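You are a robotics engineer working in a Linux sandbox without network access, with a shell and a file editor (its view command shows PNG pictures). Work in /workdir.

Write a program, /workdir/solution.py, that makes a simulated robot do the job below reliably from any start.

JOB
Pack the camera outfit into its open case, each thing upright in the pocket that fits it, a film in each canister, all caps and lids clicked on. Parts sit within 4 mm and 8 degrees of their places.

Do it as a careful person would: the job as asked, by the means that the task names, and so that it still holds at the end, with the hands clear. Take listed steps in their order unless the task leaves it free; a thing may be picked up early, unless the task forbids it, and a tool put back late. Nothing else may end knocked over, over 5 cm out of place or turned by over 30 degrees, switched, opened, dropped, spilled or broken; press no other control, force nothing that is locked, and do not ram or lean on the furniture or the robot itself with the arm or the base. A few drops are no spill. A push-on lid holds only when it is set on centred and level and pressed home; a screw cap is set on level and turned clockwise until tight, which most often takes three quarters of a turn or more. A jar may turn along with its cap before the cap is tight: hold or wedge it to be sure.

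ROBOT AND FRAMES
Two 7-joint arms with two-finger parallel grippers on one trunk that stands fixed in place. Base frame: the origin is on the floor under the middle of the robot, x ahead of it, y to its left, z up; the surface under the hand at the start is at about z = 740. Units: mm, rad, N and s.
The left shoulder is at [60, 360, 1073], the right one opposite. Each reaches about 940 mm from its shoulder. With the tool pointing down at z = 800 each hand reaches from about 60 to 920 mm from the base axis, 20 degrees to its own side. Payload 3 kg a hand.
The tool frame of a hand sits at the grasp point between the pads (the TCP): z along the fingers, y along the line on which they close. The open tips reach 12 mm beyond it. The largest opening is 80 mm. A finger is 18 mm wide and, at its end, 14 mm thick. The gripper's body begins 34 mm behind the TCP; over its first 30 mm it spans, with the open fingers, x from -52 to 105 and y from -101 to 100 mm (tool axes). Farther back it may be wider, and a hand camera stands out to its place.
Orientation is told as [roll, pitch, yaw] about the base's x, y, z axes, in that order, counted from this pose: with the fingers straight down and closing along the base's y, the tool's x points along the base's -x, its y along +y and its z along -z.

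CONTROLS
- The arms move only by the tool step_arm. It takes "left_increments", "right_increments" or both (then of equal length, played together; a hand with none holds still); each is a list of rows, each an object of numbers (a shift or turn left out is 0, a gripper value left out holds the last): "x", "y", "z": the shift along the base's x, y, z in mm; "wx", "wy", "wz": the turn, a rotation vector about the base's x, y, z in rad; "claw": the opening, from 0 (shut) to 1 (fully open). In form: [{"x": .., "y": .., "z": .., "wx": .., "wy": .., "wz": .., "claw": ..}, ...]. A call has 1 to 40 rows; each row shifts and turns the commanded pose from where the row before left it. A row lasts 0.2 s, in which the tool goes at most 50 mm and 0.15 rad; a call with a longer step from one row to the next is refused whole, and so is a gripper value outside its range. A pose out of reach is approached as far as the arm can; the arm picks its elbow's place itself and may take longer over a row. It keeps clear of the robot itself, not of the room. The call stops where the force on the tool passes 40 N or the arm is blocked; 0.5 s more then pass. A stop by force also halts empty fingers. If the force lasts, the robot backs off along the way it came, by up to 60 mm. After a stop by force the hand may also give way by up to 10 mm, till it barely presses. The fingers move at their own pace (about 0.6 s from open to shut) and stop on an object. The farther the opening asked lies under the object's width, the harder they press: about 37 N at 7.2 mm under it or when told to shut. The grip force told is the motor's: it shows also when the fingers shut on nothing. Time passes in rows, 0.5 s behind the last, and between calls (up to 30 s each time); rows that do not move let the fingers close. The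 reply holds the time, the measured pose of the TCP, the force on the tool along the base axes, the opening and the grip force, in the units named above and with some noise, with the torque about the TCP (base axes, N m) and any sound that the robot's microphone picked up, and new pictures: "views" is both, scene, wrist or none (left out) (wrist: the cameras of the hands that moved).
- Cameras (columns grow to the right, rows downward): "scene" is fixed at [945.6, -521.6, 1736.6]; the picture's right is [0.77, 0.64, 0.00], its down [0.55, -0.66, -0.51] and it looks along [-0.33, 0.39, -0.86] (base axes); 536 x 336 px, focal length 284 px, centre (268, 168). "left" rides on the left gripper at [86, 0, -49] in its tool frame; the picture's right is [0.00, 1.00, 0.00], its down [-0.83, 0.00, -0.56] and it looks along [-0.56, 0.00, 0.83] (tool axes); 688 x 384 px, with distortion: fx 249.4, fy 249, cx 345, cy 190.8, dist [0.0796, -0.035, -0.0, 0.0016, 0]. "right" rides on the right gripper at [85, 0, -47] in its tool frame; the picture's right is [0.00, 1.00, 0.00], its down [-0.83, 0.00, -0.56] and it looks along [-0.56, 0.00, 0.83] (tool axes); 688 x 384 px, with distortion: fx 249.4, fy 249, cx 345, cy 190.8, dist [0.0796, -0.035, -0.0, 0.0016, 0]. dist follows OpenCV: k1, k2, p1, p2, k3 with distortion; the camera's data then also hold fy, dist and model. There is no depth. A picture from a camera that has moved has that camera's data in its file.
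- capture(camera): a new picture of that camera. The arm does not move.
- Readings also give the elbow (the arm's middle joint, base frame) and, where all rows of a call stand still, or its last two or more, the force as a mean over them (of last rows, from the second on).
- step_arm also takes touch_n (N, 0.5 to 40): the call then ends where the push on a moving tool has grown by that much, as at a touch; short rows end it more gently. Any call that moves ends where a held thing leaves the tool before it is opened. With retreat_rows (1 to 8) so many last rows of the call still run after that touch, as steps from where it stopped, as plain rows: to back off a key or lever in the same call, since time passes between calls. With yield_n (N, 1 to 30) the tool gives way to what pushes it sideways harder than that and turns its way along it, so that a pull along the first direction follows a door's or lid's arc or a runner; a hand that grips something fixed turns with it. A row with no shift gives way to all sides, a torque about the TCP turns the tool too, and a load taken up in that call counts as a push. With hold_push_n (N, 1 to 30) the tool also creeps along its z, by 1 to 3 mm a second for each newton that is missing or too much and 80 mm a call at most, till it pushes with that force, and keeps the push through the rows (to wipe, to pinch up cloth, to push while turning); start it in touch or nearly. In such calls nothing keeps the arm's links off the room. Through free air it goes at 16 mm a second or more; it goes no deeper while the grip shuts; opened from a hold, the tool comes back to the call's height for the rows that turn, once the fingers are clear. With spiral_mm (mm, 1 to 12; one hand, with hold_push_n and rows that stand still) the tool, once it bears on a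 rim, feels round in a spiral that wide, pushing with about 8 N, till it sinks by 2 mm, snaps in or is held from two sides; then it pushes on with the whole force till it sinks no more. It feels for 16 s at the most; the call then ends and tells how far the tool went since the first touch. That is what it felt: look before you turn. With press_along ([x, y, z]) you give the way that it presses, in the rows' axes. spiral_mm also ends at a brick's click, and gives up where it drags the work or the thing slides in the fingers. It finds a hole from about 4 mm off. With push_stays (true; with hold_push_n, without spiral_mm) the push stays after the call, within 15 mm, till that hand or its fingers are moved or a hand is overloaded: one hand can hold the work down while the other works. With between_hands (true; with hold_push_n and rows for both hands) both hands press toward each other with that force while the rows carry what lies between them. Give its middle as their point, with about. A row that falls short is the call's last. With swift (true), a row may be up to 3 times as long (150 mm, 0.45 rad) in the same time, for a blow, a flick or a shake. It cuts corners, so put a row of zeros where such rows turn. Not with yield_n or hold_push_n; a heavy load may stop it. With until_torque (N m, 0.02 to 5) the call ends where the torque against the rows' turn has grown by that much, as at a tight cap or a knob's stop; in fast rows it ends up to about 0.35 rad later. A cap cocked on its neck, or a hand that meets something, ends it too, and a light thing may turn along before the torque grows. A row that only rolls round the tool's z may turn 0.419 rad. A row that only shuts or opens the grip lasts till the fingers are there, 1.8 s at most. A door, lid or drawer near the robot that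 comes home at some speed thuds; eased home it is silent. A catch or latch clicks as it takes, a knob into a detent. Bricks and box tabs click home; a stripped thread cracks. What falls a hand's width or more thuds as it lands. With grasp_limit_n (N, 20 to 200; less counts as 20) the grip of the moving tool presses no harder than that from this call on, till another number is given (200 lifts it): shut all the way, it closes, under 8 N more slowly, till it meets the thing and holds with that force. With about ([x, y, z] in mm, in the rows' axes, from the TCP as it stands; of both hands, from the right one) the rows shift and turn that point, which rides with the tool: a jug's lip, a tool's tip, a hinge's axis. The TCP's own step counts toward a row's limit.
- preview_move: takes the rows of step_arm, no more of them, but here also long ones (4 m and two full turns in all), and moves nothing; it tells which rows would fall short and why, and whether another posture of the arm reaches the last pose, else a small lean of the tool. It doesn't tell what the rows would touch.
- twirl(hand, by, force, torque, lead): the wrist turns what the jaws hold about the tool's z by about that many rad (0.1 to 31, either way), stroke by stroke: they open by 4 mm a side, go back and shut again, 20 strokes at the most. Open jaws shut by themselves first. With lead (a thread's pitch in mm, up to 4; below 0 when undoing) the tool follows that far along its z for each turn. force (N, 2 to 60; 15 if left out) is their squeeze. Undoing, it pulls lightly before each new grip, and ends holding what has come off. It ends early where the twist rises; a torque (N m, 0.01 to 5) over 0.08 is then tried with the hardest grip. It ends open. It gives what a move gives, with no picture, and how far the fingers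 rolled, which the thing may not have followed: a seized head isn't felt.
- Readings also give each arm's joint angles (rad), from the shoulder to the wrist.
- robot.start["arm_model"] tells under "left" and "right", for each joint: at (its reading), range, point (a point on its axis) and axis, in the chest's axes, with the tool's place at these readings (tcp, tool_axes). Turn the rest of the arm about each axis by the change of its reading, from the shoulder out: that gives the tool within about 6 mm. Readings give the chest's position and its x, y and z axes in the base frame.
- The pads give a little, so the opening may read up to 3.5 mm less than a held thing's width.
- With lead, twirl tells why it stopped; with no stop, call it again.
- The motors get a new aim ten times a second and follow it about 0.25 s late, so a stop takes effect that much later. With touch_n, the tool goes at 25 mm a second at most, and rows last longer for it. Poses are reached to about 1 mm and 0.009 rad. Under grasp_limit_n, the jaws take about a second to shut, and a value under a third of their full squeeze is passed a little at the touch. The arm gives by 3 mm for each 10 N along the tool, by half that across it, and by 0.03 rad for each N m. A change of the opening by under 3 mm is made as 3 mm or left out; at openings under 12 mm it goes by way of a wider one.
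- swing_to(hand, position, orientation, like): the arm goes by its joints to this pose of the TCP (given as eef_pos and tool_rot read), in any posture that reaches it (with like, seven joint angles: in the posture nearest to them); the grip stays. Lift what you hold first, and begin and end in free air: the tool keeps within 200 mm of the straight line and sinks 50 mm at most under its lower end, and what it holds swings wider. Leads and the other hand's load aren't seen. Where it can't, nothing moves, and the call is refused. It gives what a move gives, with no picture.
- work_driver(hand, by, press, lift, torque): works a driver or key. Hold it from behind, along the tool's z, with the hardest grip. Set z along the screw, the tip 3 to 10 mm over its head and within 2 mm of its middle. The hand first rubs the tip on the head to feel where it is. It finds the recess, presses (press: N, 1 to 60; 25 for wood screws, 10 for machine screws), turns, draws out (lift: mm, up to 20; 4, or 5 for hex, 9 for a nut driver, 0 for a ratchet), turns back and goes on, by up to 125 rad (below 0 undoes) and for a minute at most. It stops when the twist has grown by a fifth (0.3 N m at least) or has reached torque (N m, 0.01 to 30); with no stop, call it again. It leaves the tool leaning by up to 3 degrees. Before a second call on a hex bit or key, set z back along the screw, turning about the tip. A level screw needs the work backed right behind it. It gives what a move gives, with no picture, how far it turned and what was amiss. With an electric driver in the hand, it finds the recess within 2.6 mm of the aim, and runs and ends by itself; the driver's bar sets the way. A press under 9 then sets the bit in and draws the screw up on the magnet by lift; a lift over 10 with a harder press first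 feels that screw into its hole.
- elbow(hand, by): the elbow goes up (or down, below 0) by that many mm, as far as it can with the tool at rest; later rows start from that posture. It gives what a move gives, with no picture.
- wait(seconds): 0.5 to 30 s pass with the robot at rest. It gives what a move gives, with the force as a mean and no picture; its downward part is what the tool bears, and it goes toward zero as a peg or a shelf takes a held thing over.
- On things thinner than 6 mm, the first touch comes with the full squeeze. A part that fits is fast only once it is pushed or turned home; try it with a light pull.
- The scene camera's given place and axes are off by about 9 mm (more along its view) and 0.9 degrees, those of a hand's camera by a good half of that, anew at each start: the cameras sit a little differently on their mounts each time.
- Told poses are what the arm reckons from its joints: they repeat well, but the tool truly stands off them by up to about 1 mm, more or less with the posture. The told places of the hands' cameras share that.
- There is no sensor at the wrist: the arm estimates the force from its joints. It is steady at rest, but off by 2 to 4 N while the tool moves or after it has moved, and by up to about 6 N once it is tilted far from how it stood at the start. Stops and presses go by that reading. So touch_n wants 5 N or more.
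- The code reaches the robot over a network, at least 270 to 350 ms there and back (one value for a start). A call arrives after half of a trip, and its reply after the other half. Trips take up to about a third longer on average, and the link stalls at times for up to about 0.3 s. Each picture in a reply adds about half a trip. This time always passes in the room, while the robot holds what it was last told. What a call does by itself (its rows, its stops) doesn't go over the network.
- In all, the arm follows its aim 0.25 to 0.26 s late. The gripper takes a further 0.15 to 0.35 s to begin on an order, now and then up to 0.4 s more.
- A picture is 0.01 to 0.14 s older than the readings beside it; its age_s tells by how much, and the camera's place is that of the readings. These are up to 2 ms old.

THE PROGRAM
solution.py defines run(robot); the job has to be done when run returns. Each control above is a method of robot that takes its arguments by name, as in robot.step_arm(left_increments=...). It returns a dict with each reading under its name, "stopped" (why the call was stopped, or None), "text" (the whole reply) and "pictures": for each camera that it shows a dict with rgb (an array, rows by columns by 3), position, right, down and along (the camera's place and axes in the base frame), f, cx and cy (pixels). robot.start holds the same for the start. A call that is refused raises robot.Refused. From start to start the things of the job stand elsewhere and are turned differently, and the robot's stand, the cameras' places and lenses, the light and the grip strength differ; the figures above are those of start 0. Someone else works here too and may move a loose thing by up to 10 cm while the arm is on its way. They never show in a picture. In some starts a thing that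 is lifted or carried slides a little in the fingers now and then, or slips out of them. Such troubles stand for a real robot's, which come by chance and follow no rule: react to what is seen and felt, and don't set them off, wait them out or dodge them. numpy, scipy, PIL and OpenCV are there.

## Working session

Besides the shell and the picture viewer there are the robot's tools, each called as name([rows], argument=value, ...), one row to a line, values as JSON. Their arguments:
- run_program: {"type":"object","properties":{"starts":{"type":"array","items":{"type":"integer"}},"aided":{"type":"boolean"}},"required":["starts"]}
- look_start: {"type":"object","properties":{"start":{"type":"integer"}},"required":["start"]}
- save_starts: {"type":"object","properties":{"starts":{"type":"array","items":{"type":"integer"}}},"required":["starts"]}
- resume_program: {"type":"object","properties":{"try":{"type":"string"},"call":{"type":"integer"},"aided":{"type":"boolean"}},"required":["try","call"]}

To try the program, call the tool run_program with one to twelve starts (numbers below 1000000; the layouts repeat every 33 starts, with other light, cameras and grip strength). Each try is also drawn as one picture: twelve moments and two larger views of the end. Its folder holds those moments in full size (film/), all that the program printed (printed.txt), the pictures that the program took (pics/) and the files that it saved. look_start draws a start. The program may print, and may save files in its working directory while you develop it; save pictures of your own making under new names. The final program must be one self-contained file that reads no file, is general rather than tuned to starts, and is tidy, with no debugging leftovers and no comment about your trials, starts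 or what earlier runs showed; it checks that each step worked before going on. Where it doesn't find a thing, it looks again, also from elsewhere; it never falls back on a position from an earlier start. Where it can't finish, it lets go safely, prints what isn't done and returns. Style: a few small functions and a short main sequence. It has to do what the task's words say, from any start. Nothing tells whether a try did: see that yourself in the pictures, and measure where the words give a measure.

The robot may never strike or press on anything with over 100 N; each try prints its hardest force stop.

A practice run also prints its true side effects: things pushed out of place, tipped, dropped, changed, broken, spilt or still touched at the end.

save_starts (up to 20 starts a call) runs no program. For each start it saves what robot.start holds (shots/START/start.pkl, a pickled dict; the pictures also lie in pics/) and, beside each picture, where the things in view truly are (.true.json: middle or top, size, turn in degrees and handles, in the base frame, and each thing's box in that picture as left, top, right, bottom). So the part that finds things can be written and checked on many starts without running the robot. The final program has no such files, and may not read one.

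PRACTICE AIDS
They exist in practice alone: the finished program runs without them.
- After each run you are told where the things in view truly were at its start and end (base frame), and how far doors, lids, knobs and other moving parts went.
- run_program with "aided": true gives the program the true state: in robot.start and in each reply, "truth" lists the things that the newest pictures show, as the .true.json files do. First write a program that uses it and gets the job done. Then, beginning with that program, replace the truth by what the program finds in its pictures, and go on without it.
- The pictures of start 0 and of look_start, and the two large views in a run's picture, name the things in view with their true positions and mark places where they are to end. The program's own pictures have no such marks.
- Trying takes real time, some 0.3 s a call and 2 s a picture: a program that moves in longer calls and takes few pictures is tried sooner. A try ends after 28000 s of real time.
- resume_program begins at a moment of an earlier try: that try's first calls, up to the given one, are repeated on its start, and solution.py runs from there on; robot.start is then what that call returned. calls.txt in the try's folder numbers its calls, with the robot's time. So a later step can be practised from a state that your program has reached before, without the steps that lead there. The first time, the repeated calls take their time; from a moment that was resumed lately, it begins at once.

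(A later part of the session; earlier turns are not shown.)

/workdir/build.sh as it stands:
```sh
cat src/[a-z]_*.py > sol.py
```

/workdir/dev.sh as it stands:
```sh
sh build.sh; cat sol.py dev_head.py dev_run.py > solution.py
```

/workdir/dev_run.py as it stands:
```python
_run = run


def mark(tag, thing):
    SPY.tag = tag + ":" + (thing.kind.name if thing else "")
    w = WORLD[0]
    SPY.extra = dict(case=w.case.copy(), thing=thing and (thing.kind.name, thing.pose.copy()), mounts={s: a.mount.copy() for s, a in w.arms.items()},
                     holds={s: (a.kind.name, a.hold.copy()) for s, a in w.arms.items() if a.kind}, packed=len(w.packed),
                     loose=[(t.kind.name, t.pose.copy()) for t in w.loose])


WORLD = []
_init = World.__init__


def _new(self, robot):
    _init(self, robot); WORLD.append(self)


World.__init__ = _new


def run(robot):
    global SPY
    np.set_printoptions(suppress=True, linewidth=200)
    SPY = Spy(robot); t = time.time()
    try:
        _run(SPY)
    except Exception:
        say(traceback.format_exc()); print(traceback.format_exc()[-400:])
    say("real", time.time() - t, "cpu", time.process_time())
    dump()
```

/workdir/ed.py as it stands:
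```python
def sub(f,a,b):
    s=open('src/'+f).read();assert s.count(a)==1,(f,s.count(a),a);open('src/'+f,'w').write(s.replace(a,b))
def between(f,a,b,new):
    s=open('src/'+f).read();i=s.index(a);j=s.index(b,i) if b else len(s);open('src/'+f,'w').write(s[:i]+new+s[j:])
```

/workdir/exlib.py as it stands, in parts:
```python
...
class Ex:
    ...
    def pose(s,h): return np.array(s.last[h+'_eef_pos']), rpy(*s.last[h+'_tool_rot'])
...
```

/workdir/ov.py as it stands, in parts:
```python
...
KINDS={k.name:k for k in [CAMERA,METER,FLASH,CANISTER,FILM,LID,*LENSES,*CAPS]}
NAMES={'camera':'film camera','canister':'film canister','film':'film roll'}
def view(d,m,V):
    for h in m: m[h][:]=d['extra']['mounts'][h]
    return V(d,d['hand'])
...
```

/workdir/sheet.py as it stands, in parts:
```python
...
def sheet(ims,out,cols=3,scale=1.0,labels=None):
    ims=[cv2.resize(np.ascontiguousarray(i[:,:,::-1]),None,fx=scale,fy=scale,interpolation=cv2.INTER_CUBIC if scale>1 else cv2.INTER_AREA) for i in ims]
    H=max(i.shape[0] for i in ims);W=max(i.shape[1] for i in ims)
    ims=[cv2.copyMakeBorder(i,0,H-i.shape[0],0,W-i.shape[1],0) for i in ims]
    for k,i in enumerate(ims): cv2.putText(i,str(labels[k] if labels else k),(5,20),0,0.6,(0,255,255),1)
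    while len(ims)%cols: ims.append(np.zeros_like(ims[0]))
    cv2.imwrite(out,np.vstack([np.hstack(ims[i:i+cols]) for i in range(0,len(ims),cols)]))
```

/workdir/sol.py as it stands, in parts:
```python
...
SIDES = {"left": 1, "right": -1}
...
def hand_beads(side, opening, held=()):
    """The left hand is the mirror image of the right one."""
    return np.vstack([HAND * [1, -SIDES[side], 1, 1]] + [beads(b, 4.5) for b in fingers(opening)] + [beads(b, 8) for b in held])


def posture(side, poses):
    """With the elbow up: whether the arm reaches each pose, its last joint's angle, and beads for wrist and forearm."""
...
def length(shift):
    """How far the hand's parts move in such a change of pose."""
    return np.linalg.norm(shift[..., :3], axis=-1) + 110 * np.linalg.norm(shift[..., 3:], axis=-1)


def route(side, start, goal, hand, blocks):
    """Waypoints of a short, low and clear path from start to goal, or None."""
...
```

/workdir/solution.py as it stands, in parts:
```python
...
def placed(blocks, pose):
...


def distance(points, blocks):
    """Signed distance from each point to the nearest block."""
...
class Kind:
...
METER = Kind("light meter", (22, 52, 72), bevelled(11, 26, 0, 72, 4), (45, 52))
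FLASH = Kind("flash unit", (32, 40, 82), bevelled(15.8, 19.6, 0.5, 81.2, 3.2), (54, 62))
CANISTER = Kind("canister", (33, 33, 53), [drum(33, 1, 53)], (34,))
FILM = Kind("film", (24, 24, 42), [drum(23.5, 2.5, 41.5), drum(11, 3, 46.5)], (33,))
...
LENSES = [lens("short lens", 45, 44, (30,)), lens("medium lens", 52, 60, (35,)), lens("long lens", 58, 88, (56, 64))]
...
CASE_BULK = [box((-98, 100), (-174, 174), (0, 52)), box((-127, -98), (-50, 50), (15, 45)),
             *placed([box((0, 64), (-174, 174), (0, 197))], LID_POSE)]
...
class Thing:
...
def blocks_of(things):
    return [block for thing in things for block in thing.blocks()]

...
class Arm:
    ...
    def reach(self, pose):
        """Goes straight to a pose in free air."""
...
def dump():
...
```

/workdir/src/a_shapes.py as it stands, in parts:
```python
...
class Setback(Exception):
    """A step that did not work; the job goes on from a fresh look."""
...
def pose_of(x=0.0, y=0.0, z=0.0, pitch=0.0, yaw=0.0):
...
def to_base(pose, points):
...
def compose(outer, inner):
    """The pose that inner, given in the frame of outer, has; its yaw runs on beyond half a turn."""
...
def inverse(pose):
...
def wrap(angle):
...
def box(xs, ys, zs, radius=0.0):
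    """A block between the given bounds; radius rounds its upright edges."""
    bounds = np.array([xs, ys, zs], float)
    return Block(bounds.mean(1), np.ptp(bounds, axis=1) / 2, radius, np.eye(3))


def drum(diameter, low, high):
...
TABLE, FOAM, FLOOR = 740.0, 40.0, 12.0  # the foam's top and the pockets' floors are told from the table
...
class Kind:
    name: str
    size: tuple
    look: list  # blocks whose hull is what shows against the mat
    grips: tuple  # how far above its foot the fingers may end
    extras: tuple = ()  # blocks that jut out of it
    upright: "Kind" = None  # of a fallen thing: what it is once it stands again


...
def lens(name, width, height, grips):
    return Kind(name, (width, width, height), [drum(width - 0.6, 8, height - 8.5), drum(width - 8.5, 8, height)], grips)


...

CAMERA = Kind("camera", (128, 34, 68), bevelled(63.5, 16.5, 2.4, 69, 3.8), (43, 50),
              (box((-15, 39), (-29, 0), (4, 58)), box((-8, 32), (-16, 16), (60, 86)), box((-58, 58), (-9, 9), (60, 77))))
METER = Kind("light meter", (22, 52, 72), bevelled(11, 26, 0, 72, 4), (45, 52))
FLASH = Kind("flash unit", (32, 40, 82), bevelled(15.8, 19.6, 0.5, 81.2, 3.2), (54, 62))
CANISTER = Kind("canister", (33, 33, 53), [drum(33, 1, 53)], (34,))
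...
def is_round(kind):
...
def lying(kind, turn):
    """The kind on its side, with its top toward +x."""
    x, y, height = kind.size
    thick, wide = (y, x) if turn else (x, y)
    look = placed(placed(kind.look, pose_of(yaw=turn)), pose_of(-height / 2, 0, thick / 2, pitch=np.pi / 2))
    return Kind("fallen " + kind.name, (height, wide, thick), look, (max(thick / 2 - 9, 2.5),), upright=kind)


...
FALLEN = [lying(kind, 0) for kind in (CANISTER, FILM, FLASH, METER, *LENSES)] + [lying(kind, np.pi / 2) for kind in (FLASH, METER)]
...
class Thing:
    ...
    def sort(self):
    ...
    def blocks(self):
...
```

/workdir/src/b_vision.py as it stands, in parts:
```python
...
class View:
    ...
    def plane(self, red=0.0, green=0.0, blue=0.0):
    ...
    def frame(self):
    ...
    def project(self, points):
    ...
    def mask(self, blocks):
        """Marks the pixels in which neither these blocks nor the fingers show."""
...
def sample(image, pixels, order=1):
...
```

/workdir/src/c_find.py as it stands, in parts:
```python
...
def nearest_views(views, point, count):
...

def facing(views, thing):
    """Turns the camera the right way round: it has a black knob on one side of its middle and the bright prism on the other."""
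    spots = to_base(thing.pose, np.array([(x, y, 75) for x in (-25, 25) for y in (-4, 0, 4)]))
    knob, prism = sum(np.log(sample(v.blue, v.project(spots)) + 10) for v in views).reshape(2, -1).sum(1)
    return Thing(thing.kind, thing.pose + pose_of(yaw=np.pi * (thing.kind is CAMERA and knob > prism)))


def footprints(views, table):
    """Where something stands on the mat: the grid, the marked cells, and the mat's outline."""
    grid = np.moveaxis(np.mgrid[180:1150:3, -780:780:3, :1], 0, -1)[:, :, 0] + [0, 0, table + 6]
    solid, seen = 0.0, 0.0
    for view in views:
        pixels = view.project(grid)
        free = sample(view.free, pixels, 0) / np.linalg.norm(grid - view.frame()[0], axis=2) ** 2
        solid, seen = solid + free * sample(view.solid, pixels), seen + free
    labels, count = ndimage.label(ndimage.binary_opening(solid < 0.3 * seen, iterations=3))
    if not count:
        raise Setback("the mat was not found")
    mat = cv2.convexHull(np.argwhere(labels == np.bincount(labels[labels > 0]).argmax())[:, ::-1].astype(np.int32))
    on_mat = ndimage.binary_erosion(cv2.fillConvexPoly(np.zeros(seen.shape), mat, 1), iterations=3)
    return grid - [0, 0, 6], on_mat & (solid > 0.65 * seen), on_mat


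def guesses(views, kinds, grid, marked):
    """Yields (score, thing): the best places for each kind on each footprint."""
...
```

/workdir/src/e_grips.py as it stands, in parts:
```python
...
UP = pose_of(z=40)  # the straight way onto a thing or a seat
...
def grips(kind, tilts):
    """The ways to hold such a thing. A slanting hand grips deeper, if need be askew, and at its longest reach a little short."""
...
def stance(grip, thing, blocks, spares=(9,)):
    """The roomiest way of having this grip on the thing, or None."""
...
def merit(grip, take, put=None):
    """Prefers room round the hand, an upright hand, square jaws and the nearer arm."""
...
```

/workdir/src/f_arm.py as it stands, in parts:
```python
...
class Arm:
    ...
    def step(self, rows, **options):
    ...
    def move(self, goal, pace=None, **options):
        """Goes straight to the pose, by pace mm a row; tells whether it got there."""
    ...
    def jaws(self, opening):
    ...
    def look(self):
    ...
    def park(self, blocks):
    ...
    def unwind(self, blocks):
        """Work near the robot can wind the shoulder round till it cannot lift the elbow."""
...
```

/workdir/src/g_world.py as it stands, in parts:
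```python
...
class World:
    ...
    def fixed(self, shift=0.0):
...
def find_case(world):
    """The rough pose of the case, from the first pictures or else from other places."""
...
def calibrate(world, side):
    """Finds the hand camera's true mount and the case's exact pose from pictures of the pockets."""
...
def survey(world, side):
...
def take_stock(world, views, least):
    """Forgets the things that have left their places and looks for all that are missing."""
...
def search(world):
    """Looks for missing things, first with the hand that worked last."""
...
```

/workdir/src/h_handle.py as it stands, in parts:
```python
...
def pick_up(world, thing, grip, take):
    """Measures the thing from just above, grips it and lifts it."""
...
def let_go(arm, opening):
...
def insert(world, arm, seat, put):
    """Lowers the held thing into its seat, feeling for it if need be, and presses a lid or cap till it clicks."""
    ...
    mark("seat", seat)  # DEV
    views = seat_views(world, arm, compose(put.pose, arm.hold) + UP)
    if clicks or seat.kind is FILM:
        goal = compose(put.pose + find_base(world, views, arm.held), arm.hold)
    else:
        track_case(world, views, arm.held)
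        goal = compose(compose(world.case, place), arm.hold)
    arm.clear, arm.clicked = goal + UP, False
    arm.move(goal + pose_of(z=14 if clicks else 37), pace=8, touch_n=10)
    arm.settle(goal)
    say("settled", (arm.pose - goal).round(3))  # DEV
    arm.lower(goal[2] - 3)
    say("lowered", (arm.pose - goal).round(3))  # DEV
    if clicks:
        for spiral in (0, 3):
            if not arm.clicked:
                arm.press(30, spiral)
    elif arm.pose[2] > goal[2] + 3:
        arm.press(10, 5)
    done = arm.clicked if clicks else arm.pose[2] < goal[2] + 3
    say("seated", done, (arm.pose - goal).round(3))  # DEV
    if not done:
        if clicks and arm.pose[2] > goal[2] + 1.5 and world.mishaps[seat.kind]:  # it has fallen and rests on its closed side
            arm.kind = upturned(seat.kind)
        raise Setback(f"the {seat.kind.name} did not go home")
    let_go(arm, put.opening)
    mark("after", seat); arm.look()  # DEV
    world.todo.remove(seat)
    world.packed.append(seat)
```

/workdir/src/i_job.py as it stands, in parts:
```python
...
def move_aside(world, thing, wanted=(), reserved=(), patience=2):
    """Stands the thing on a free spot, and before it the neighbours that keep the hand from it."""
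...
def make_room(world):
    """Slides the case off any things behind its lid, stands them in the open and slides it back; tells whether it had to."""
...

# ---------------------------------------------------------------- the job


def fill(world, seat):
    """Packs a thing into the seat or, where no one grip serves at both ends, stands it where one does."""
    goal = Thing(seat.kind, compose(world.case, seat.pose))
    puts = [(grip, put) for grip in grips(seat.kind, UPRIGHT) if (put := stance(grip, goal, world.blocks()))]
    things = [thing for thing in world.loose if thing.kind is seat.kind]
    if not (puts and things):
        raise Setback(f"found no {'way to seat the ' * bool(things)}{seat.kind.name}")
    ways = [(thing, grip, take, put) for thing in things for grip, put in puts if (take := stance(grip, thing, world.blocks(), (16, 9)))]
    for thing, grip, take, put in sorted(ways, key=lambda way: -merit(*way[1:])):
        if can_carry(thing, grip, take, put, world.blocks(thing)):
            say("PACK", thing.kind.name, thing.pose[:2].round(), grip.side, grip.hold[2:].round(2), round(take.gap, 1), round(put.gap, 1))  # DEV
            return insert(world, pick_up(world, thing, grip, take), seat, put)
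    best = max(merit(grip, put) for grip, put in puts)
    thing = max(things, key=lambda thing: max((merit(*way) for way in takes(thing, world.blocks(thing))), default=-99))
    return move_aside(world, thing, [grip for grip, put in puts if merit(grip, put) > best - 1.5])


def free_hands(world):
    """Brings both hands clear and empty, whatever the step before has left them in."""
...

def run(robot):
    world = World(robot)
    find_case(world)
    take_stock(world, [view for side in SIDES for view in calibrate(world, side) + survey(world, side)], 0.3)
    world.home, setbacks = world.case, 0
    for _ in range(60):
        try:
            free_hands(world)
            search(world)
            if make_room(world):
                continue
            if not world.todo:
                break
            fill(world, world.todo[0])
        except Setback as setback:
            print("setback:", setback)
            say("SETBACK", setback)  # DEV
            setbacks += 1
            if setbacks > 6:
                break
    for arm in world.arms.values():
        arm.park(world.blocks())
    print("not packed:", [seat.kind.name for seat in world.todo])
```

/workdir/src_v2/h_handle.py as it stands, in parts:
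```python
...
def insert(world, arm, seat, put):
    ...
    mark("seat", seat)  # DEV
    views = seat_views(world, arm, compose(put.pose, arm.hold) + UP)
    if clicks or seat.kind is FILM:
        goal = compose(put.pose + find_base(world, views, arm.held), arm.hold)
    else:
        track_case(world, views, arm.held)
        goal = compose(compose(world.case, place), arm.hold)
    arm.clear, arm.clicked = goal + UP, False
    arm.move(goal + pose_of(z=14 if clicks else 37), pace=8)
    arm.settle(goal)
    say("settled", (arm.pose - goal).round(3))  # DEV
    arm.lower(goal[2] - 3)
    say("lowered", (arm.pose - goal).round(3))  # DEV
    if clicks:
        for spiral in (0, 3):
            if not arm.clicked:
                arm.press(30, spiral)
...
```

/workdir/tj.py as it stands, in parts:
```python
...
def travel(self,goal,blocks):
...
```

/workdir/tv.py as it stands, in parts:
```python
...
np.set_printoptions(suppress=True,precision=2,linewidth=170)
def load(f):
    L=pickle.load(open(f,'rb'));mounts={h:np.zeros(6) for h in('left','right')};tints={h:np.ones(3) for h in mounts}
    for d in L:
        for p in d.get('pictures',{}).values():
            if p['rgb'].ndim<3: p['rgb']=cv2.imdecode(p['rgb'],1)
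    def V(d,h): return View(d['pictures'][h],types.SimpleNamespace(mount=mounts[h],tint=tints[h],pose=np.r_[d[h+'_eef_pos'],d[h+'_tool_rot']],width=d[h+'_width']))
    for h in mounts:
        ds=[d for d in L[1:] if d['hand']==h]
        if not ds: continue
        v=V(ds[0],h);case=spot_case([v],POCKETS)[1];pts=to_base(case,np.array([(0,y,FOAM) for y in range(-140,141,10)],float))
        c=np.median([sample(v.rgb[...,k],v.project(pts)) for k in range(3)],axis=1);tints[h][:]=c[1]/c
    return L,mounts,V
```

```bash
cd /workdir && python - <<'E'
from ed import *
sub('h_handle.py',', pace=8, touch_n=10)',', pace=8)')
sub('h_handle.py',''' and world.mishaps[seat.kind]:  # it has fallen and rests on its closed side''',''':  # it bears on its closed side''')
between('i_job.py','# ---------------------------------------------------------------- the job','def fill(','''# ---------------------------------------------------------------- standing up what has fallen


def hand_over(world, giver):
    """The hands meet in front of the robot, and the empty one takes the fallen thing by its top."""
    fallen, kind, s = giver.kind, giver.kind.upright, SIDES[giver.side]
    taker = next(arm for arm in world.arms.values() if arm is not giver)
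    grip = [grip for grip in grips(kind, [0]) if grip.width == fallen.size[1]][-1]
    if is_round(fallen):
        air, top, turn = np.array([430, 0, TABLE + 250, -s * np.pi / 2, np.pi / 4, 0]), [0, 0, -1], [s * np.pi / 2, -np.pi / 4, 0]
    else:
        air, top, turn = pose_of(430, 0, TABLE + 170, -np.pi / 4, -s * np.pi / 2), [1, 0, 0], [0, -np.pi / 4, s * np.pi / 2]
    taker.unwind(world.blocks())
    taker.jaws(grip.width + 16)
    giver.travel(compose(air, giver.hold), world.blocks())
    spot = np.multiply(top, grip.hold[2] - kind.size[2] / 2) + [0, 0, fallen.size[2] / 2]
    goal = np.r_[to_base(compose(giver.pose, inverse(giver.hold)), spot), turn]
    taker.travel(compose(goal, 2 * UP), world.blocks() + [box((300, 560), (-20 * s, 400 * s), (TABLE, TABLE + 500))])
    mark("meet", None); taker.look()  # DEV
    if not taker.move(goal, pace=5, touch_n=10):
        raise Setback(f"the {taker.side} hand met something on its way to the {fallen.name}")
    taker.jaws(0)
    if abs(taker.width + 1 - grip.width) > 3:
        raise Setback(f"the {taker.side} hand missed the {fallen.name}")
    taker.kind, taker.hold, giver.clear = kind, grip.hold.copy(), compose(giver.pose, 2 * UP)
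    let_go(giver, grip.width + 16)
    mark("taken", None); taker.look()  # DEV


def stand_up(world, thing):
    """Picks the thing up with its top away from the hand's camera, and hands it over."""
    wanted = [grip for grip in grips(thing.kind, (0, -0.15, -0.3)) if grip.hold[5] == 0]
    ways = [(grip, take) for grip in wanted if (take := stance(grip, thing, world.blocks(), (16, 9)))]
    if ways:
        say("RIGHT", thing.kind.name, thing.pose.round(2))  # DEV
        hand_over(world, pick_up(world, thing, *max(ways, key=lambda way: merit(*way))))
    else:
        move_aside(world, thing, wanted)


# ---------------------------------------------------------------- the job


''')
between('i_job.py','def run(robot):',None,'''def work(world):
    """Does what is due next; tells whether all is done."""
    free_hands(world)
    if world.home is None:
        find_case(world)
        take_stock(world, [view for side in SIDES for view in calibrate(world, side) + survey(world, side)], 0.3)
        world.home = world.case
    search(world)
    fallen = [thing for thing in world.loose if thing.kind.upright]
    if make_room(world):
        return False
    if fallen:
        stand_up(world, fallen[0])
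    elif world.todo:
        fill(world, world.todo[0])
    return not world.todo and length(world.case - world.home) < 25


def withdraw(world):
    free_hands(world)
    for arm in world.arms.values():
        arm.park(world.blocks())
    return True


def persist(step, world, rounds, patience):
    """Repeats the step till it is done, or has failed that often with nothing packed in between."""
    setbacks = Counter()
    for _ in range(rounds):
        try:
            if step(world):
                return
        except (Setback, world.robot.Refused) as setback:
            print("setback:", setback)
            say("SETBACK", setback)  # DEV
            setbacks[len(world.todo)] += 1
            if setbacks[len(world.todo)] >= patience:
                return


def run(robot):
    world = World(robot)
    persist(work, world, 80, 8)
    persist(withdraw, world, 4, 4)
    print("not packed: " + ", ".join(seat.kind.name for seat in world.todo) if world.todo else "all packed")
''')
sub('a_shapes.py','np.ptp(bounds, axis=1) / 2','np.ptp(bounds, axis=1) / 2')
E
cat > dev_head.py <<'E'


# ================================================================ practice wrapper
import pickle, time, traceback, resource
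LOG = []
_out = open("trace.txt", "w")
_log = open("log.pkl", "wb")


def say(*a):
    print(*a, file=_out, flush=True)


def keep(d):
    d = dict(d, pictures={k: dict(p, rgb=cv2.imencode(".jpg", p["rgb"], [cv2.IMWRITE_JPEG_QUALITY, 96, cv2.IMWRITE_JPEG_SAMPLING_FACTOR, cv2.IMWRITE_JPEG_SAMPLING_FACTOR_444])[1]) for k, p in d["pictures"].items()})
    pickle.dump(d, _log); _log.flush(); LOG.append(0)


class Spy:
    def __init__(self, robot):
        self.r, self.start, self.Refused, self.last, self.n = robot, robot.start, robot.Refused, robot.start, 0
        keep(dict(robot.start, tag="start", hand="left"))
        self.tag, self.extra = "", {}

    def __getattr__(self, name):
        def call(**k):
            if self.n > 1300: raise SystemError('too many calls')
            d = getattr(self.r, name)(**k); self.n += 1
            if name == "capture":
                if WORLD and WORLD[0].case is not None and not self.tag: mark("look", None)
                keep({**self.last, **d, "tag": self.tag, "hand": k["camera"], "n": self.n, "extra": self.extra}); say(self.n, "capture", k["camera"], "log", len(LOG) - 1, self.tag)
                if not self.tag.startswith(("seat", "slide")): self.tag = ""
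            elif "time_s" in d:
                self.last = d
                for h in ("left", "right"):
                    if h + "_increments" in k or k.get("hand") == h:
                        rows = k.get(h + "_increments", [{}]); opt = {a: b for a, b in k.items() if "incre" not in a}
                        if name == "swing_to": opt = "SWING"
                        extra = [l for l in d["text"].split("\n") if not l.startswith(("time_s", "left", "right", "chest", "stopped"))]
                        say(self.n, d["time_s"], h[0], len(rows), opt or "", "claw" if "claw" in rows[0] else "", d[h + "_eef_pos"], d[h + "_tool_rot"], "F", d[h + "_wrist_force"], "w", d[h + "_width"], "q", np.round(d[h + "_joint angles"], 2).tolist(), "elb", np.round(d[h + "_elbow"]).tolist(), (d["stopped"] or "")[:110], extra or "")
            return d
        return call


E
python - <<'E'
s=open('/workdir/dev_run.py').read()
s=s.replace('''    say("real", time.time() - t, "cpu", time.process_time())
    dump()''','''    say("real", time.time() - t, "cpu", time.process_time(), "MB", resource.getrusage(0).ru_maxrss // 1000)
''').replace("mounts={s: a.mount.copy() for s, a in w.arms.items()},","mounts={s: a.mount.copy() for s, a in w.arms.items()}, tints={s: a.tint.copy() for s, a in w.arms.items()},")
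open('/workdir/dev_run.py','w').write(s)
s=open('/workdir/tv.py').read()
s=s.replace("def load(f):\n    L=pickle.load(open(f,'rb'));","""def raw(f):
    L=[];F=open(f,'rb')
    try:
        while 1: x=pickle.load(F);L+=x if isinstance(x,list) else [x]
    except EOFError: return L
def load(f):
    L=raw(f);""")
open('/workdir/tv.py','w').write(s)
E
sed -i "s/L=pickle.load(open(f,'rb'))/L=raw(f)/" ts.py; sh dev.sh; python - <<'E'
import sys;sys.path.insert(0,'/workdir')
from tj import *
w=world(0)
for s,side,o in((1,'left','right'),(-1,'right','left')):
  for air,turn in((np.array([430,0,990,-s*np.pi/2,np.pi/4,0]),[s*np.pi/2,-np.pi/4,0]),(pose_of(430,0,910,-np.pi/4,-s*np.pi/2),[0,-np.pi/4,s*np.pi/2])):
    g=np.r_[air[:3],turn]
    print(side,posture(side,air[None])[:2],posture(o,np.array([g,compose(g,2*UP)]))[:2])
    print(route(side,pose_of(600,400*s,800,yaw=1.5*s),air,hand_beads(side,40),w.fixed()))
    print(route(o,pose_of(490,-590*s,1030),compose(g,2*UP),hand_beads(o,40),w.fixed()+[box((300, 560), (-20 * s, 400 * s), (TABLE, TABLE + 500))]))
E
```

```text
left (array([ True]), array([0.56])) (array([ True,  True]), array([-1.01, -1.01]))
[[520.   220.   870.    -1.57   0.79   0.  ]
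 [430.     0.   990.    -1.57   0.79   0.  ]]
[[ 420.   -280.    930.      1.57   -0.79    0.  ]
 [ 430.    -80.    990.      1.57   -0.79    0.  ]]
left (array([ True]), array([-1.21])) (array([ True,  True]), array([-1.21, -1.21]))
[[430.     0.   910.     0.    -0.79  -1.57]]
[[ 520.   -370.    930.      0.      0.      0.  ]
 [ 430.    -56.57  966.57    0.     -0.79    1.57]]
right (array([ True]), array([0.56])) (array([ True,  True]), array([-1.01, -1.01]))
[[ 520.   -180.    870.      1.57    0.79    0.  ]
 [ 430.      0.    990.      1.57    0.79    0.  ]]
[[420.   300.   930.    -1.57  -0.79   0.  ]
 [430.    80.   990.    -1.57  -0.79   0.  ]]
right (array([ True]), array([-1.21])) (array([ True,  True]), array([-1.21, -1.21]))
[[430.     0.   910.     0.    -0.79   1.57]]
[[520.   366.57 930.     0.     0.     0.  ]
 [430.    56.57 966.57  -0.    -0.79  -1.57]]
```

```bash
cd /workdir && cat > dev_x.py <<'E'


def topple(world, kind, tilt, height):
    ways = [(t, g, k) for t in world.loose if t.kind is kind for g in grips(kind, [0]) if (k := stance(g, t, world.blocks(), (16, 9)))]
    if not ways: return say("cannot", kind.name)
    thing, grip, take = max(ways, key=lambda w: merit(*w[1:]))
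    arm = pick_up(world, thing, grip, take)
    others = placed(CASE_BULK, world.case) + blocks_of(world.loose)
    spots = world.mat[(np.hypot(world.mat[:, 0] - 60, world.mat[:, 1] - 360 * SIDES[arm.side]) < 700) & (world.mat[:, 0] > 380) & (np.abs(world.mat[:, 1]) < 470)]
    room = distance(spots + [0, 0, 5], others).clip(None, 110) - np.linalg.norm(spots - thing.pose[:3], axis=1) / 30
    put = stance(grip, Thing(kind, pose_of(*spots[room.argmax()], yaw=thing.pose[5])), world.blocks(), (16,))
    goal = compose(put.pose, arm.hold) + pose_of(z=height)
    arm.travel(goal, world.blocks())
    arm.move(goal + pose_of(pitch=tilt)); arm.kind = None; arm.jaws(min(arm.width + 30, 80)); arm.reach(goal + pose_of(z=60))
    say("TOPPLED", kind.name, put.pose[:2].round(), height, tilt)
    world.loose.append(Thing(Kind("pad", (90, 90, 50), [], ()), put.pose))


def _run(robot):
    world = World(robot)
    find_case(world)
    take_stock(world, [view for side in SIDES for view in calibrate(world, side) + survey(world, side)], 0.3)
    world.home = world.case
    for kind in (FLASH, METER, LENSES[2], LENSES[1], LENSES[0], CANISTER, FILM):
        try:
            free_hands(world); topple(world, kind, 0.7, 35)
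        except Setback as e: say("SETBACK", e)
    world.loose = [t for t in world.loose if t.kind.name != "pad"]
    say("FINAL", len(LOG))
    views = [v for side in SIDES for v in survey(world, side)]
    take_stock(world, views, 0.3)
    withdraw(world)
E
sh dev.sh; cat dev_x.py >> solution.py
```

```text
(no output)
```

run_program(starts=[0,4,7,19], aided=true)

```text
start 0: the program ran to its end; ended at 384 s after 192 calls; force stops 0; side effects: none; picture: runs/017_start0/film.png
truly, at the start (base frame, mm): film camera middle [574.0, 295.0, 783.0], turned 81.0 degrees; light meter middle [832.0, 178.0, 776.0], turned 89.0 degrees; flash unit middle [707.0, 277.0, 781.0], turned 169.0 degrees; short lens middle [428.0, 434.0, 762.0], turned 89.0 degrees; medium lens middle [679.0, 447.0, 770.0], turned -86.0 degrees; long lens middle [352.0, 264.0, 784.0], turned -75.0 degrees; film canister middle [949.0, -346.0, 766.0], turned 102.0 degrees; film roll middle [734.0, -278.0, 763.0], turned -74.0 degrees; film canister middle [843.0, -228.0, 766.0], turned 138.0 degrees; film roll middle [656.0, -502.0, 763.0], turned -86.0 degrees; film canister middle [679.0, -417.0, 766.0], turned -1.0 degrees; film roll middle [583.0, -321.0, 763.0], turned 85.0 degrees; small lens cap middle [760.0, -509.0, 746.0], turned 171.0 degrees; medium lens cap middle [592.0, -256.0, 746.0], turned -144.0 degrees; large lens cap middle [456.0, -496.0, 746.0], turned -157.0 degrees; canister lid middle [448.0, -359.0, 745.0], turned 87.0 degrees
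truly, at the end (base frame, mm): film camera middle [574.0, 295.0, 783.0], turned 81.0 degrees; light meter middle [832.0, 178.0, 776.0], turned 89.0 degrees; flash unit middle [704.0, 255.0, 760.0], turned 172.0 degrees; short lens middle [380.0, 453.0, 762.0], turned 101.0 degrees; medium lens middle [641.0, 463.0, 770.0], turned -86.0 degrees; long lens middle [397.0, 215.0, 784.0], turned -76.0 degrees; film canister middle [949.0, -346.0, 766.0], turned 102.0 degrees; film roll middle [734.0, -278.0, 763.0], turned -74.0 degrees; film canister middle [843.0, -228.0, 766.0], turned 138.0 degrees; film roll middle [414.0, 46.0, 752.0], turned -8.0 degrees; film canister middle [410.0, -50.0, 757.0], turned -22.0 degrees; film roll middle [583.0, -321.0, 763.0], turned 85.0 degrees; small lens cap middle [760.0, -509.0, 746.0], turned 171.0 degrees; medium lens cap middle [592.0, -256.0, 746.0], turned -144.0 degrees; large lens cap middle [456.0, -496.0, 746.0], turned -157.0 degrees; canister lid middle [448.0, -359.0, 745.0], turned 87.0 degrees

start 4: the program ran to its end; ended at 149 s after 74 calls; force stops 0; side effects: outfit flash is still touched; picture: runs/017_start4/film.png
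truly, at the start (base frame, mm): film camera middle [619.0, 430.0, 783.0], turned -70.0 degrees; light meter middle [832.0, 305.0, 776.0], turned -14.0 degrees; flash unit middle [429.0, 356.0, 781.0], turned -86.0 degrees; short lens middle [671.0, 568.0, 762.0], turned 130.0 degrees; medium lens middle [747.0, 462.0, 770.0], turned 142.0 degrees; long lens middle [749.0, 332.0, 784.0], turned -144.0 degrees; film canister middle [591.0, -184.0, 766.0], turned 50.0 degrees; film roll middle [370.0, -212.0, 763.0], turned -69.0 degrees; film canister middle [667.0, -453.0, 766.0], turned -132.0 degrees; film roll middle [709.0, -211.0, 763.0], turned 42.0 degrees; film canister middle [657.0, -154.0, 766.0], turned -87.0 degrees; film roll middle [389.0, -309.0, 763.0], turned -39.0 degrees; small lens cap middle [734.0, -411.0, 746.0], turned 89.0 degrees; medium lens cap middle [477.0, -281.0, 746.0], turned -31.0 degrees; large lens cap middle [369.0, -108.0, 746.0], turned -14.0 degrees; canister lid middle [849.0, -241.0, 745.0], turned 69.0 degrees
truly, at the end (base frame, mm): film camera middle [619.0, 430.0, 783.0], turned -70.0 degrees; light meter middle [832.0, 305.0, 776.0], turned -14.0 degrees; flash unit middle [429.0, 355.0, 821.0], turned -86.0 degrees; short lens middle [671.0, 568.0, 762.0], turned 130.0 degrees; medium lens middle [747.0, 462.0, 770.0], turned 142.0 degrees; long lens middle [749.0, 332.0, 784.0], turned -144.0 degrees; film canister middle [591.0, -184.0, 766.0], turned 50.0 degrees; film roll middle [370.0, -212.0, 763.0], turned -69.0 degrees; film canister middle [667.0, -453.0, 766.0], turned -132.0 degrees; film roll middle [709.0, -211.0, 763.0], turned 42.0 degrees; film canister middle [657.0, -154.0, 766.0], turned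 -87.0 degrees; film roll middle [389.0, -309.0, 763.0], turned -39.0 degrees; small lens cap middle [734.0, -411.0, 746.0], turned 89.0 degrees; medium lens cap middle [477.0, -281.0, 746.0], turned -31.0 degrees; large lens cap middle [369.0, -108.0, 746.0], turned -14.0 degrees; canister lid middle [849.0, -241.0, 745.0], turned 69.0 degrees
 File "solution.py", line 1352, in run
    _run(SPY)
    ~~~~^^^^^
  File "solution.py", line 1382, in _run
    free_hands(world); topple(world, kind, 0.7, 35)
                       ~~~~~~^^^^^^^^^^^^^^^^^^^^^^
  File "solution.py", line 1368, in topple
    goal = compose(put.pose, arm.hold) + pose_of(z=height)
                   ^^^^^^^^
AttributeError: 'NoneType' object has no attribute 'pose'

start 7: the program ran to its end; ended at 201 s after 102 calls; force stops 0; side effects: outfit medium lens is still touched; picture: runs/017_start7/film.png
truly, at the start (base frame, mm): film camera middle [670.0, 494.0, 783.0], turned 89.0 degrees; light meter middle [802.0, 334.0, 776.0], turned -169.0 degrees; flash unit middle [782.0, 540.0, 781.0], turned -158.0 degrees; short lens middle [719.0, 311.0, 762.0], turned -85.0 degrees; medium lens middle [441.0, 461.0, 770.0], turned 120.0 degrees; long lens middle [916.0, 211.0, 784.0], turned 26.0 degrees; film canister middle [431.0, 62.0, 766.0], turned -1.0 degrees; film roll middle [913.0, -306.0, 763.0], turned -71.0 degrees; film canister middle [595.0, -421.0, 766.0], turned -105.0 degrees; film roll middle [877.0, -48.0, 763.0], turned 93.0 degrees; film canister middle [540.0, -186.0, 766.0], turned -104.0 degrees; film roll middle [753.0, -320.0, 763.0], turned 90.0 degrees; small lens cap middle [503.0, -263.0, 746.0], turned -90.0 degrees; medium lens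 cap middle [532.0, -343.0, 746.0], turned -163.0 degrees; large lens cap middle [629.0, -332.0, 746.0], turned 119.0 degrees; canister lid middle [852.0, -318.0, 745.0], turned -104.0 degrees
truly, at the end (base frame, mm): film camera middle [670.0, 494.0, 783.0], turned 89.0 degrees; light meter middle [447.0, 187.0, 766.0], turned 179.0 degrees; flash unit middle [550.0, 354.0, 760.0], turned -153.0 degrees; short lens middle [719.0, 311.0, 762.0], turned -85.0 degrees; medium lens middle [440.0, 461.0, 810.0], turned 120.0 degrees; long lens middle [916.0, 211.0, 784.0], turned 26.0 degrees; film canister middle [431.0, 62.0, 766.0], turned -1.0 degrees; film roll middle [913.0, -306.0, 763.0], turned -71.0 degrees; film canister middle [595.0, -421.0, 766.0], turned -105.0 degrees; film roll middle [877.0, -48.0, 763.0], turned 93.0 degrees; film canister middle [540.0, -186.0, 766.0], turned -104.0 degrees; film roll middle [753.0, -320.0, 763.0], turned 90.0 degrees; small lens cap middle [503.0, -263.0, 746.0], turned -90.0 degrees; medium lens cap middle [532.0, -343.0, 746.0], turned -163.0 degrees; large lens cap middle [629.0, -332.0, 746.0], turned 119.0 degrees; canister lid middle [852.0, -318.0, 745.0], turned -104.0 degrees
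 File "solution.py", line 1352, in run
    _run(SPY)
    ~~~~^^^^^
  File "solution.py", line 1382, in _run
    free_hands(world); topple(world, kind, 0.7, 35)
                       ~~~~~~^^^^^^^^^^^^^^^^^^^^^^
  File "solution.py", line 1368, in topple
    goal = compose(put.pose, arm.hold) + pose_of(z=height)
                   ^^^^^^^^
AttributeError: 'NoneType' object has no attribute 'pose'

start 19: the program ran to its end; ended at 360 s after 182 calls; force stops 0; side effects: none; picture: runs/017_start19/film.png
truly, at the start (base frame, mm): film camera middle [514.0, 626.0, 783.0], turned 61.0 degrees; light meter middle [509.0, 372.0, 776.0], turned 63.0 degrees; flash unit middle [730.0, 513.0, 781.0], turned -79.0 degrees; short lens middle [404.0, 272.0, 762.0], turned 40.0 degrees; medium lens middle [590.0, 381.0, 770.0], turned -99.0 degrees; long lens middle [882.0, 372.0, 784.0], turned -18.0 degrees; film canister middle [855.0, -228.0, 766.0], turned -132.0 degrees; film roll middle [763.0, -204.0, 763.0], turned 145.0 degrees; film canister middle [818.0, -327.0, 766.0], turned 169.0 degrees; film roll middle [662.0, -144.0, 763.0], turned -24.0 degrees; film canister middle [398.0, -164.0, 766.0], turned -109.0 degrees; film roll middle [592.0, -406.0, 763.0], turned -123.0 degrees; small lens cap middle [588.0, -207.0, 746.0], turned -5.0 degrees; medium lens cap middle [437.0, 174.0, 746.0], turned -11.0 degrees; large lens cap middle [407.0, -51.0, 746.0], turned 13.0 degrees; canister lid middle [756.0, -103.0, 745.0], turned 125.0 degrees
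truly, at the end (base frame, mm): film camera middle [514.0, 626.0, 783.0], turned 61.0 degrees; light meter middle [476.0, 403.0, 766.0], turned 48.0 degrees; flash unit middle [756.0, 472.0, 760.0], turned -79.0 degrees; short lens middle [443.0, -302.0, 762.0], turned -5.0 degrees; medium lens middle [607.0, 437.0, 766.0], turned -113.0 degrees; long lens middle [882.0, 372.0, 784.0], turned -18.0 degrees; film canister middle [855.0, -228.0, 766.0], turned -132.0 degrees; film roll middle [763.0, -204.0, 763.0], turned 145.0 degrees; film canister middle [688.0, -448.0, 757.0], turned 113.0 degrees; film roll middle [662.0, -144.0, 763.0], turned -24.0 degrees; film canister middle [398.0, -164.0, 766.0], turned -109.0 degrees; film roll middle [576.0, -400.0, 763.0], turned -123.0 degrees; small lens cap middle [588.0, -207.0, 746.0], turned -5.0 degrees; medium lens cap middle [437.0, 174.0, 746.0], turned -11.0 degrees; large lens cap middle [407.0, -51.0, 746.0], turned 13.0 degrees; canister lid middle [756.0, -103.0, 745.0], turned 125.0 degrees
```

```bash
cd /workdir && for s in 0 19; do python tr.py 017_start$s g "TOPPLED|SETB|FINAL|real|SWING|cannot"; grep stock runs/017_start$s/trace.txt | tail -1; done; cat > tc2.py <<'E'
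from ov import *
out=[];lab=[]
for r in sys.argv[1:]:
    L,m,V=load('runs/%s/log.pkl'%r);n0=int([l for l in open('runs/%s/trace.txt'%r) if l.startswith('FINAL')][0].split()[1])
    for t in [t for t in L[-1]['truth'] if t['tilt']>20]:
        print(t);C=[]
        for d in L[n0:]:
            v=view(d,m,V);o,ax=v.frame();P=np.array(t['centre']);p=v.project(P[None])[0];D=np.linalg.norm(o-P);z=(P-o)@ax[:,2]
            if z<=0: continue
            h=int(max(t['size'])*.8*249/z)
            if h<p[0]<688-h and h<p[1]<384-h:
                C.append((D,cv2.resize(d['pictures'][d['hand']]['rgb'][int(p[1])-h:int(p[1])+h,int(p[0])-h:int(p[0])+h],(140,140),interpolation=cv2.INTER_CUBIC)))
        C.sort(key=lambda c:c[0]);C=(C+C[-1:]*5)[:5]
        for D,im in C: out.append(np.clip(im*1.4,0,255).astype(np.uint8));lab.append('%d'%D)
sheet(out,'view/a.png',10,1.0,lab)
E
python tc2.py 017_start0 017_start19
```

```text
TOPPLED flash unit [708. 276.] 35 0.7
cannot light meter
TOPPLED long lens [396. 252.] 35 0.7
TOPPLED medium lens [684. 444.] 35 0.7
TOPPLED short lens [420. 444.] 35 0.7
TOPPLED canister [396. -84.] 35 0.7
TOPPLED film [420.  84.] 35 0.7
FINAL 45
real 356.6002221107483 cpu 37.807030787 MB 262
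stock [('small lens cap', [759.0, -508.0]), ('canister', [948.0, -346.0]), ('canister lid', [605.0, -408.0]), ('canister', [843.0, -228.0]), ('light meter', [832.0, 176.0]), ('film', [583.0, -322.0]), ('large lens cap', [455.0, -496.0]), ('film', [733.0, -279.0]), ('canister lid', [448.0, -359.0]), ('canister lid', [474.0, -187.0]), ('medium lens cap', [591.0, -256.0]), ('camera', [567.0, 296.0]), ('fallen flash unit', [704.0, 254.0]), ('fallen film', [413.0, 46.0]), ('long lens', [397.0, 214.0]), ('medium lens', [641.0, 462.0]), ('short lens', [379.0, 452.0]), ('fallen canister', [409.0, -50.0])] missing []
TOPPLED flash unit [732. 468.] 35 0.7
TOPPLED light meter [444. 420.] 35 0.7
cannot long lens
TOPPLED medium lens [588. 444.] 35 0.7
TOPPLED short lens [ 468. -276.] 35 0.7
TOPPLED canister [ 756. -420.] 35 0.7
TOPPLED film [ 588. -396.] 35 0.7
FINAL 44
real 345.6361606121063 cpu 38.730066684 MB 258
stock [('canister lid', [705.0, -294.0]), ('long lens', [882.0, 373.0]), ('small lens cap', [589.0, -206.0]), ('medium lens cap', [437.0, 175.0]), ('canister lid', [757.0, -102.0]), ('film', [764.0, -204.0]), ('canister', [856.0, -228.0]), ('large lens cap', [407.0, -50.0]), ('canister lid', [552.0, -117.0]), ('canister', [398.0, -163.0]), ('film', [662.0, -144.0]), ('camera', [508.0, 629.0]), ('film', [577.0, -400.0]), ('fallen flash unit', [755.0, 472.0]), ('fallen canister', [689.0, -448.0]), ('fallen light meter', [475.0, 404.0]), ('short lens', [443.0, -302.0]), ('fallen medium lens', [606.0, 437.0])] missing []
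{'name': 'flash unit', 'centre': [704.0, 255.0, 760.0], 'size': [32.0, 40.0, 82.0], 'yaw': 172.0, 'tilt': 90, 'foot_top_z': [740.0, 780.0]}
{'name': 'film roll', 'centre': [414.0, 46.0, 752.0], 'size': [24.0, 24.0, 47.0], 'yaw': -8.0, 'tilt': 90, 'foot_top_z': [738.0, 766.0]}
{'name': 'film canister', 'centre': [410.0, -50.0, 757.0], 'size': [33.0, 33.0, 53.0], 'yaw': -22.0, 'tilt': 90, 'foot_top_z': [737.0, 776.0]}
{'name': 'light meter', 'centre': [476.0, 403.0, 766.0], 'size': [22.0, 52.0, 72.0], 'yaw': 48.0, 'tilt': 90, 'foot_top_z': [740.0, 792.0]}
{'name': 'flash unit', 'centre': [756.0, 472.0, 760.0], 'size': [32.0, 40.0, 82.0], 'yaw': -79.0, 'tilt': 90, 'foot_top_z': [740.0, 780.0]}
{'name': 'medium lens', 'centre': [607.0, 437.0, 766.0], 'size': [52.0, 52.0, 60.0], 'yaw': -113.0, 'tilt': 90, 'foot_top_z': [735.0, 797.0]}
{'name': 'film canister', 'centre': [688.0, -448.0, 757.0], 'size': [33.0, 33.0, 53.0], 'yaw': 113.0, 'tilt': 90, 'foot_top_z': [733.0, 780.0]}
```

View /workdir/view/a.png

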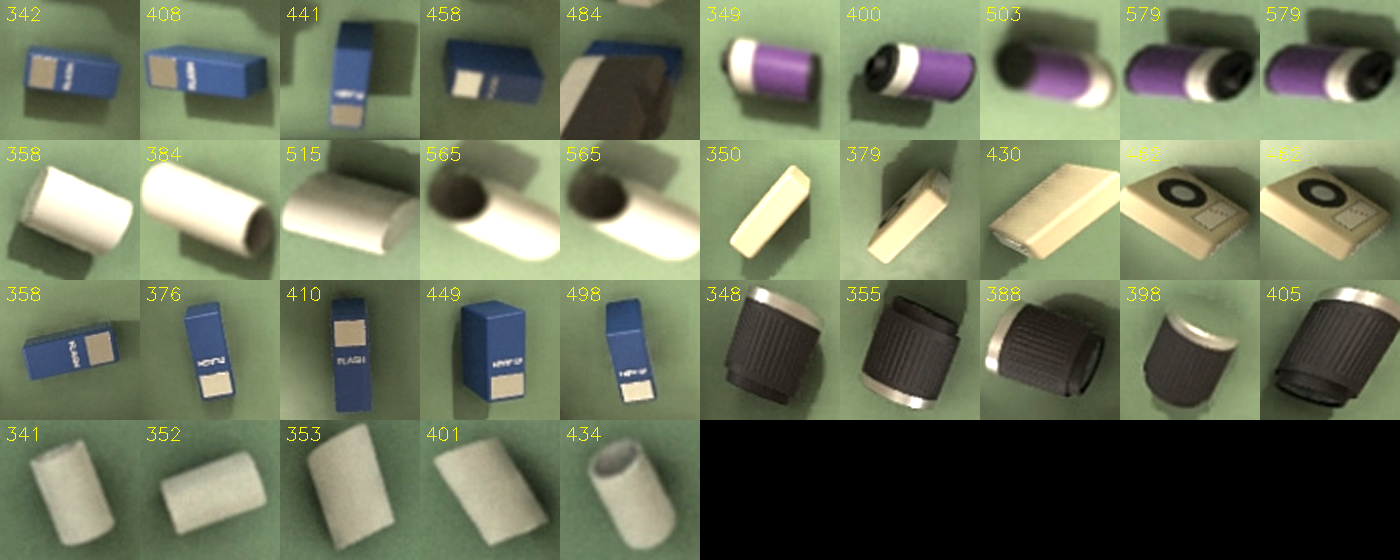

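```bash
cd /workdir && python - <<'E'
from ed import *
sub('a_shapes.py','''    extras: tuple = ()''','''    pale: tuple = ()  # spots that are paler than those at its other end
    extras: tuple = ()''')
sub('a_shapes.py','''drum(width - 8.5, 8, height)], grips)''','''drum(width - 8.5, 8, height)], grips, [(0, 0, 3)])''')
sub('a_shapes.py','''(43, 50),
''','''(43, 50), [(25, y, 75) for y in (-4, 0, 4)],
''')
sub('a_shapes.py','(45, 52))','(45, 52), [(0, 0, 50)])')
sub('a_shapes.py','(54, 62))','(54, 62), [(0, 0, 68)])')
sub('a_shapes.py','(34,))','(34,), [(0, 0, 0)])')
sub('a_shapes.py','(33,))','(33,), [(0, 0, 34)])')
sub('a_shapes.py','''    return Kind("fallen " + kind.name, (height, wide, thick), look, (max(thick / 2 - 9, 2.5),), upright=kind)''',
'''    pale = [(kind.pale[0][2] - height / 2, y * wide, z * thick) for y in (-0.25, 0, 0.25) for z in (0.3, 0.55, 0.8)]
    return Kind("fallen " + kind.name, (height, wide, thick), look, (max(thick / 2 - 9, 2.5),), pale, upright=kind)''')
between('c_find.py','def facing(','def footprints(','''def paleness(views, thing):
    """How much paler its pale spots show than those at the other end: above 0 if it is taken the right way round."""
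    spots = [to_base(thing.pose, np.multiply(thing.kind.pale, [way, 1, 1])) for way in (1, -1)]
    return np.mean([np.log(sample(v.plane(red=1), v.project(np.array(spots))) + 10).mean(1) @ [1, -1] for v in views])


def facing(views, thing):
    """Turns the camera, or a thing that lies on its side, the right way round."""
    backward = (thing.kind is CAMERA or thing.kind in FALLEN) and paleness(views, thing) < 0
    return Thing(thing.kind, thing.pose + pose_of(yaw=np.pi * backward))


''')
E
sh build.sh; cat > tg.py <<'E'
from ov import *
for r in ('017_start0','017_start19'):
    L,m,V=load('runs/%s/log.pkl'%r);n0=int([l for l in open('runs/%s/trace.txt'%r) if l.startswith('FINAL')][0].split()[1])
    case=L[-1]['extra']['case'];vs=[view(d,m,V).mask(placed(CASE_BULK,case)) for d in L[n0:]]
    grid,marked,_=footprints(vs,TABLE)
    for t in [t for t in L[-1]['truth'] if t['tilt']>20 or 'camera' in t['name']]:
        near=marked&(np.linalg.norm(grid[...,:2]-t['centre'][:2],axis=2)<70)
        ks=[k for k in [*FALLEN,*KINDS.values()] if NAMES.get((k.upright or k).name,(k.upright or k).name)==t['name']]
        for s,g in sorted(guesses(vs,ks,grid,near),key=lambda f:-f[0])[:3]:
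            nv=nearest_views(vs,g.pose[:3]+[0,0,6],6)
            print(t['name'],t['yaw'],'|',g.kind.name,g.kind.size,round(s,2),g.pose[[0,1]],round(np.degrees(wrap(g.pose[5]))),np.array([paleness([v],g) for v in nv]) if g.kind.upright or g.kind is CAMERA else '')
E
python tg.py
```

```text
film camera 81.0 | camera (128, 34, 68) 0.56 [567.09 295.72] 81 [ 0.78  0.52  0.66  1.11  0.92 -1.44]
flash unit 172.0 | fallen flash unit (82, 32, 40) 0.83 [703.62 253.8 ] -98 [0.86 0.87 0.52 0.53 0.8  0.6 ]
flash unit 172.0 | fallen flash unit (82, 40, 32) 0.49 [706.77 253.23] -97 [0.86 0.9  0.55 0.5  0.75 0.5 ]
flash unit 172.0 | flash unit (32, 40, 82) 0.47 [706.09 274.22] 171 
film roll -8.0 | fallen film (42, 24, 24) 0.7 [413.34  46.02] -99 [ 0.62 -0.55  0.72  0.3  -0.5 ]
film roll -8.0 | film (24, 24, 42) 0.27 [412.87  43.52] 0 
film canister -22.0 | fallen canister (53, 33, 33) 0.59 [408.89 -50.36] 69 [-0.48  1.23 -0.14 -0.38  1.48]
film canister -22.0 | canister (33, 33, 53) 0.22 [404.88 -59.17] 0 
film canister -22.0 | canister (33, 33, 53) 0.2 [413.64 -40.54] 0 
film camera 61.0 | camera (128, 34, 68) 0.58 [507.97 629.28] 61 [0.85 0.9  0.09 0.89 0.   0.  ]
light meter 48.0 | fallen light meter (72, 22, 52) 0.76 [474.76 403.63] -42 [-0.02 -0.04 -0.05  0.31]
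light meter 48.0 | light meter (22, 52, 72) 0.4 [467.5 409.2] 47 
light meter 48.0 | fallen light meter (72, 52, 22) 0.2 [476.39 403.5 ] 170 [ 0.23  0.62 -0.2  -0.17]
flash unit -79.0 | fallen flash unit (82, 32, 40) 0.82 [755.25 471.83] 11 [0.8  0.97 0.63 0.47 0.58]
flash unit -79.0 | flash unit (32, 40, 82) 0.46 [734.2  467.86] 102 
flash unit -79.0 | fallen flash unit (82, 40, 32) 0.4 [755.14 473.84] 10 [0.6  0.84 0.44 0.23 0.29]
medium lens -113.0 | fallen medium lens (60, 52, 52) 0.54 [607.03 436.59] -24 [1.22 0.87 0.6  0.8  0.75 1.06]
medium lens -113.0 | medium lens (52, 52, 60) 0.18 [611.75 434.79] 0 
film canister 113.0 | fallen canister (53, 33, 33) 0.67 [ 688.47 -447.57] -157 [ 0.22 -0.33  0.22 -0.17  2.04  0.43]
film canister 113.0 | canister (33, 33, 53) 0.25 [ 698.78 -442.91] 0 
film canister 113.0 | canister (33, 33, 53) 0.24 [ 678.79 -451.78] 0 
```

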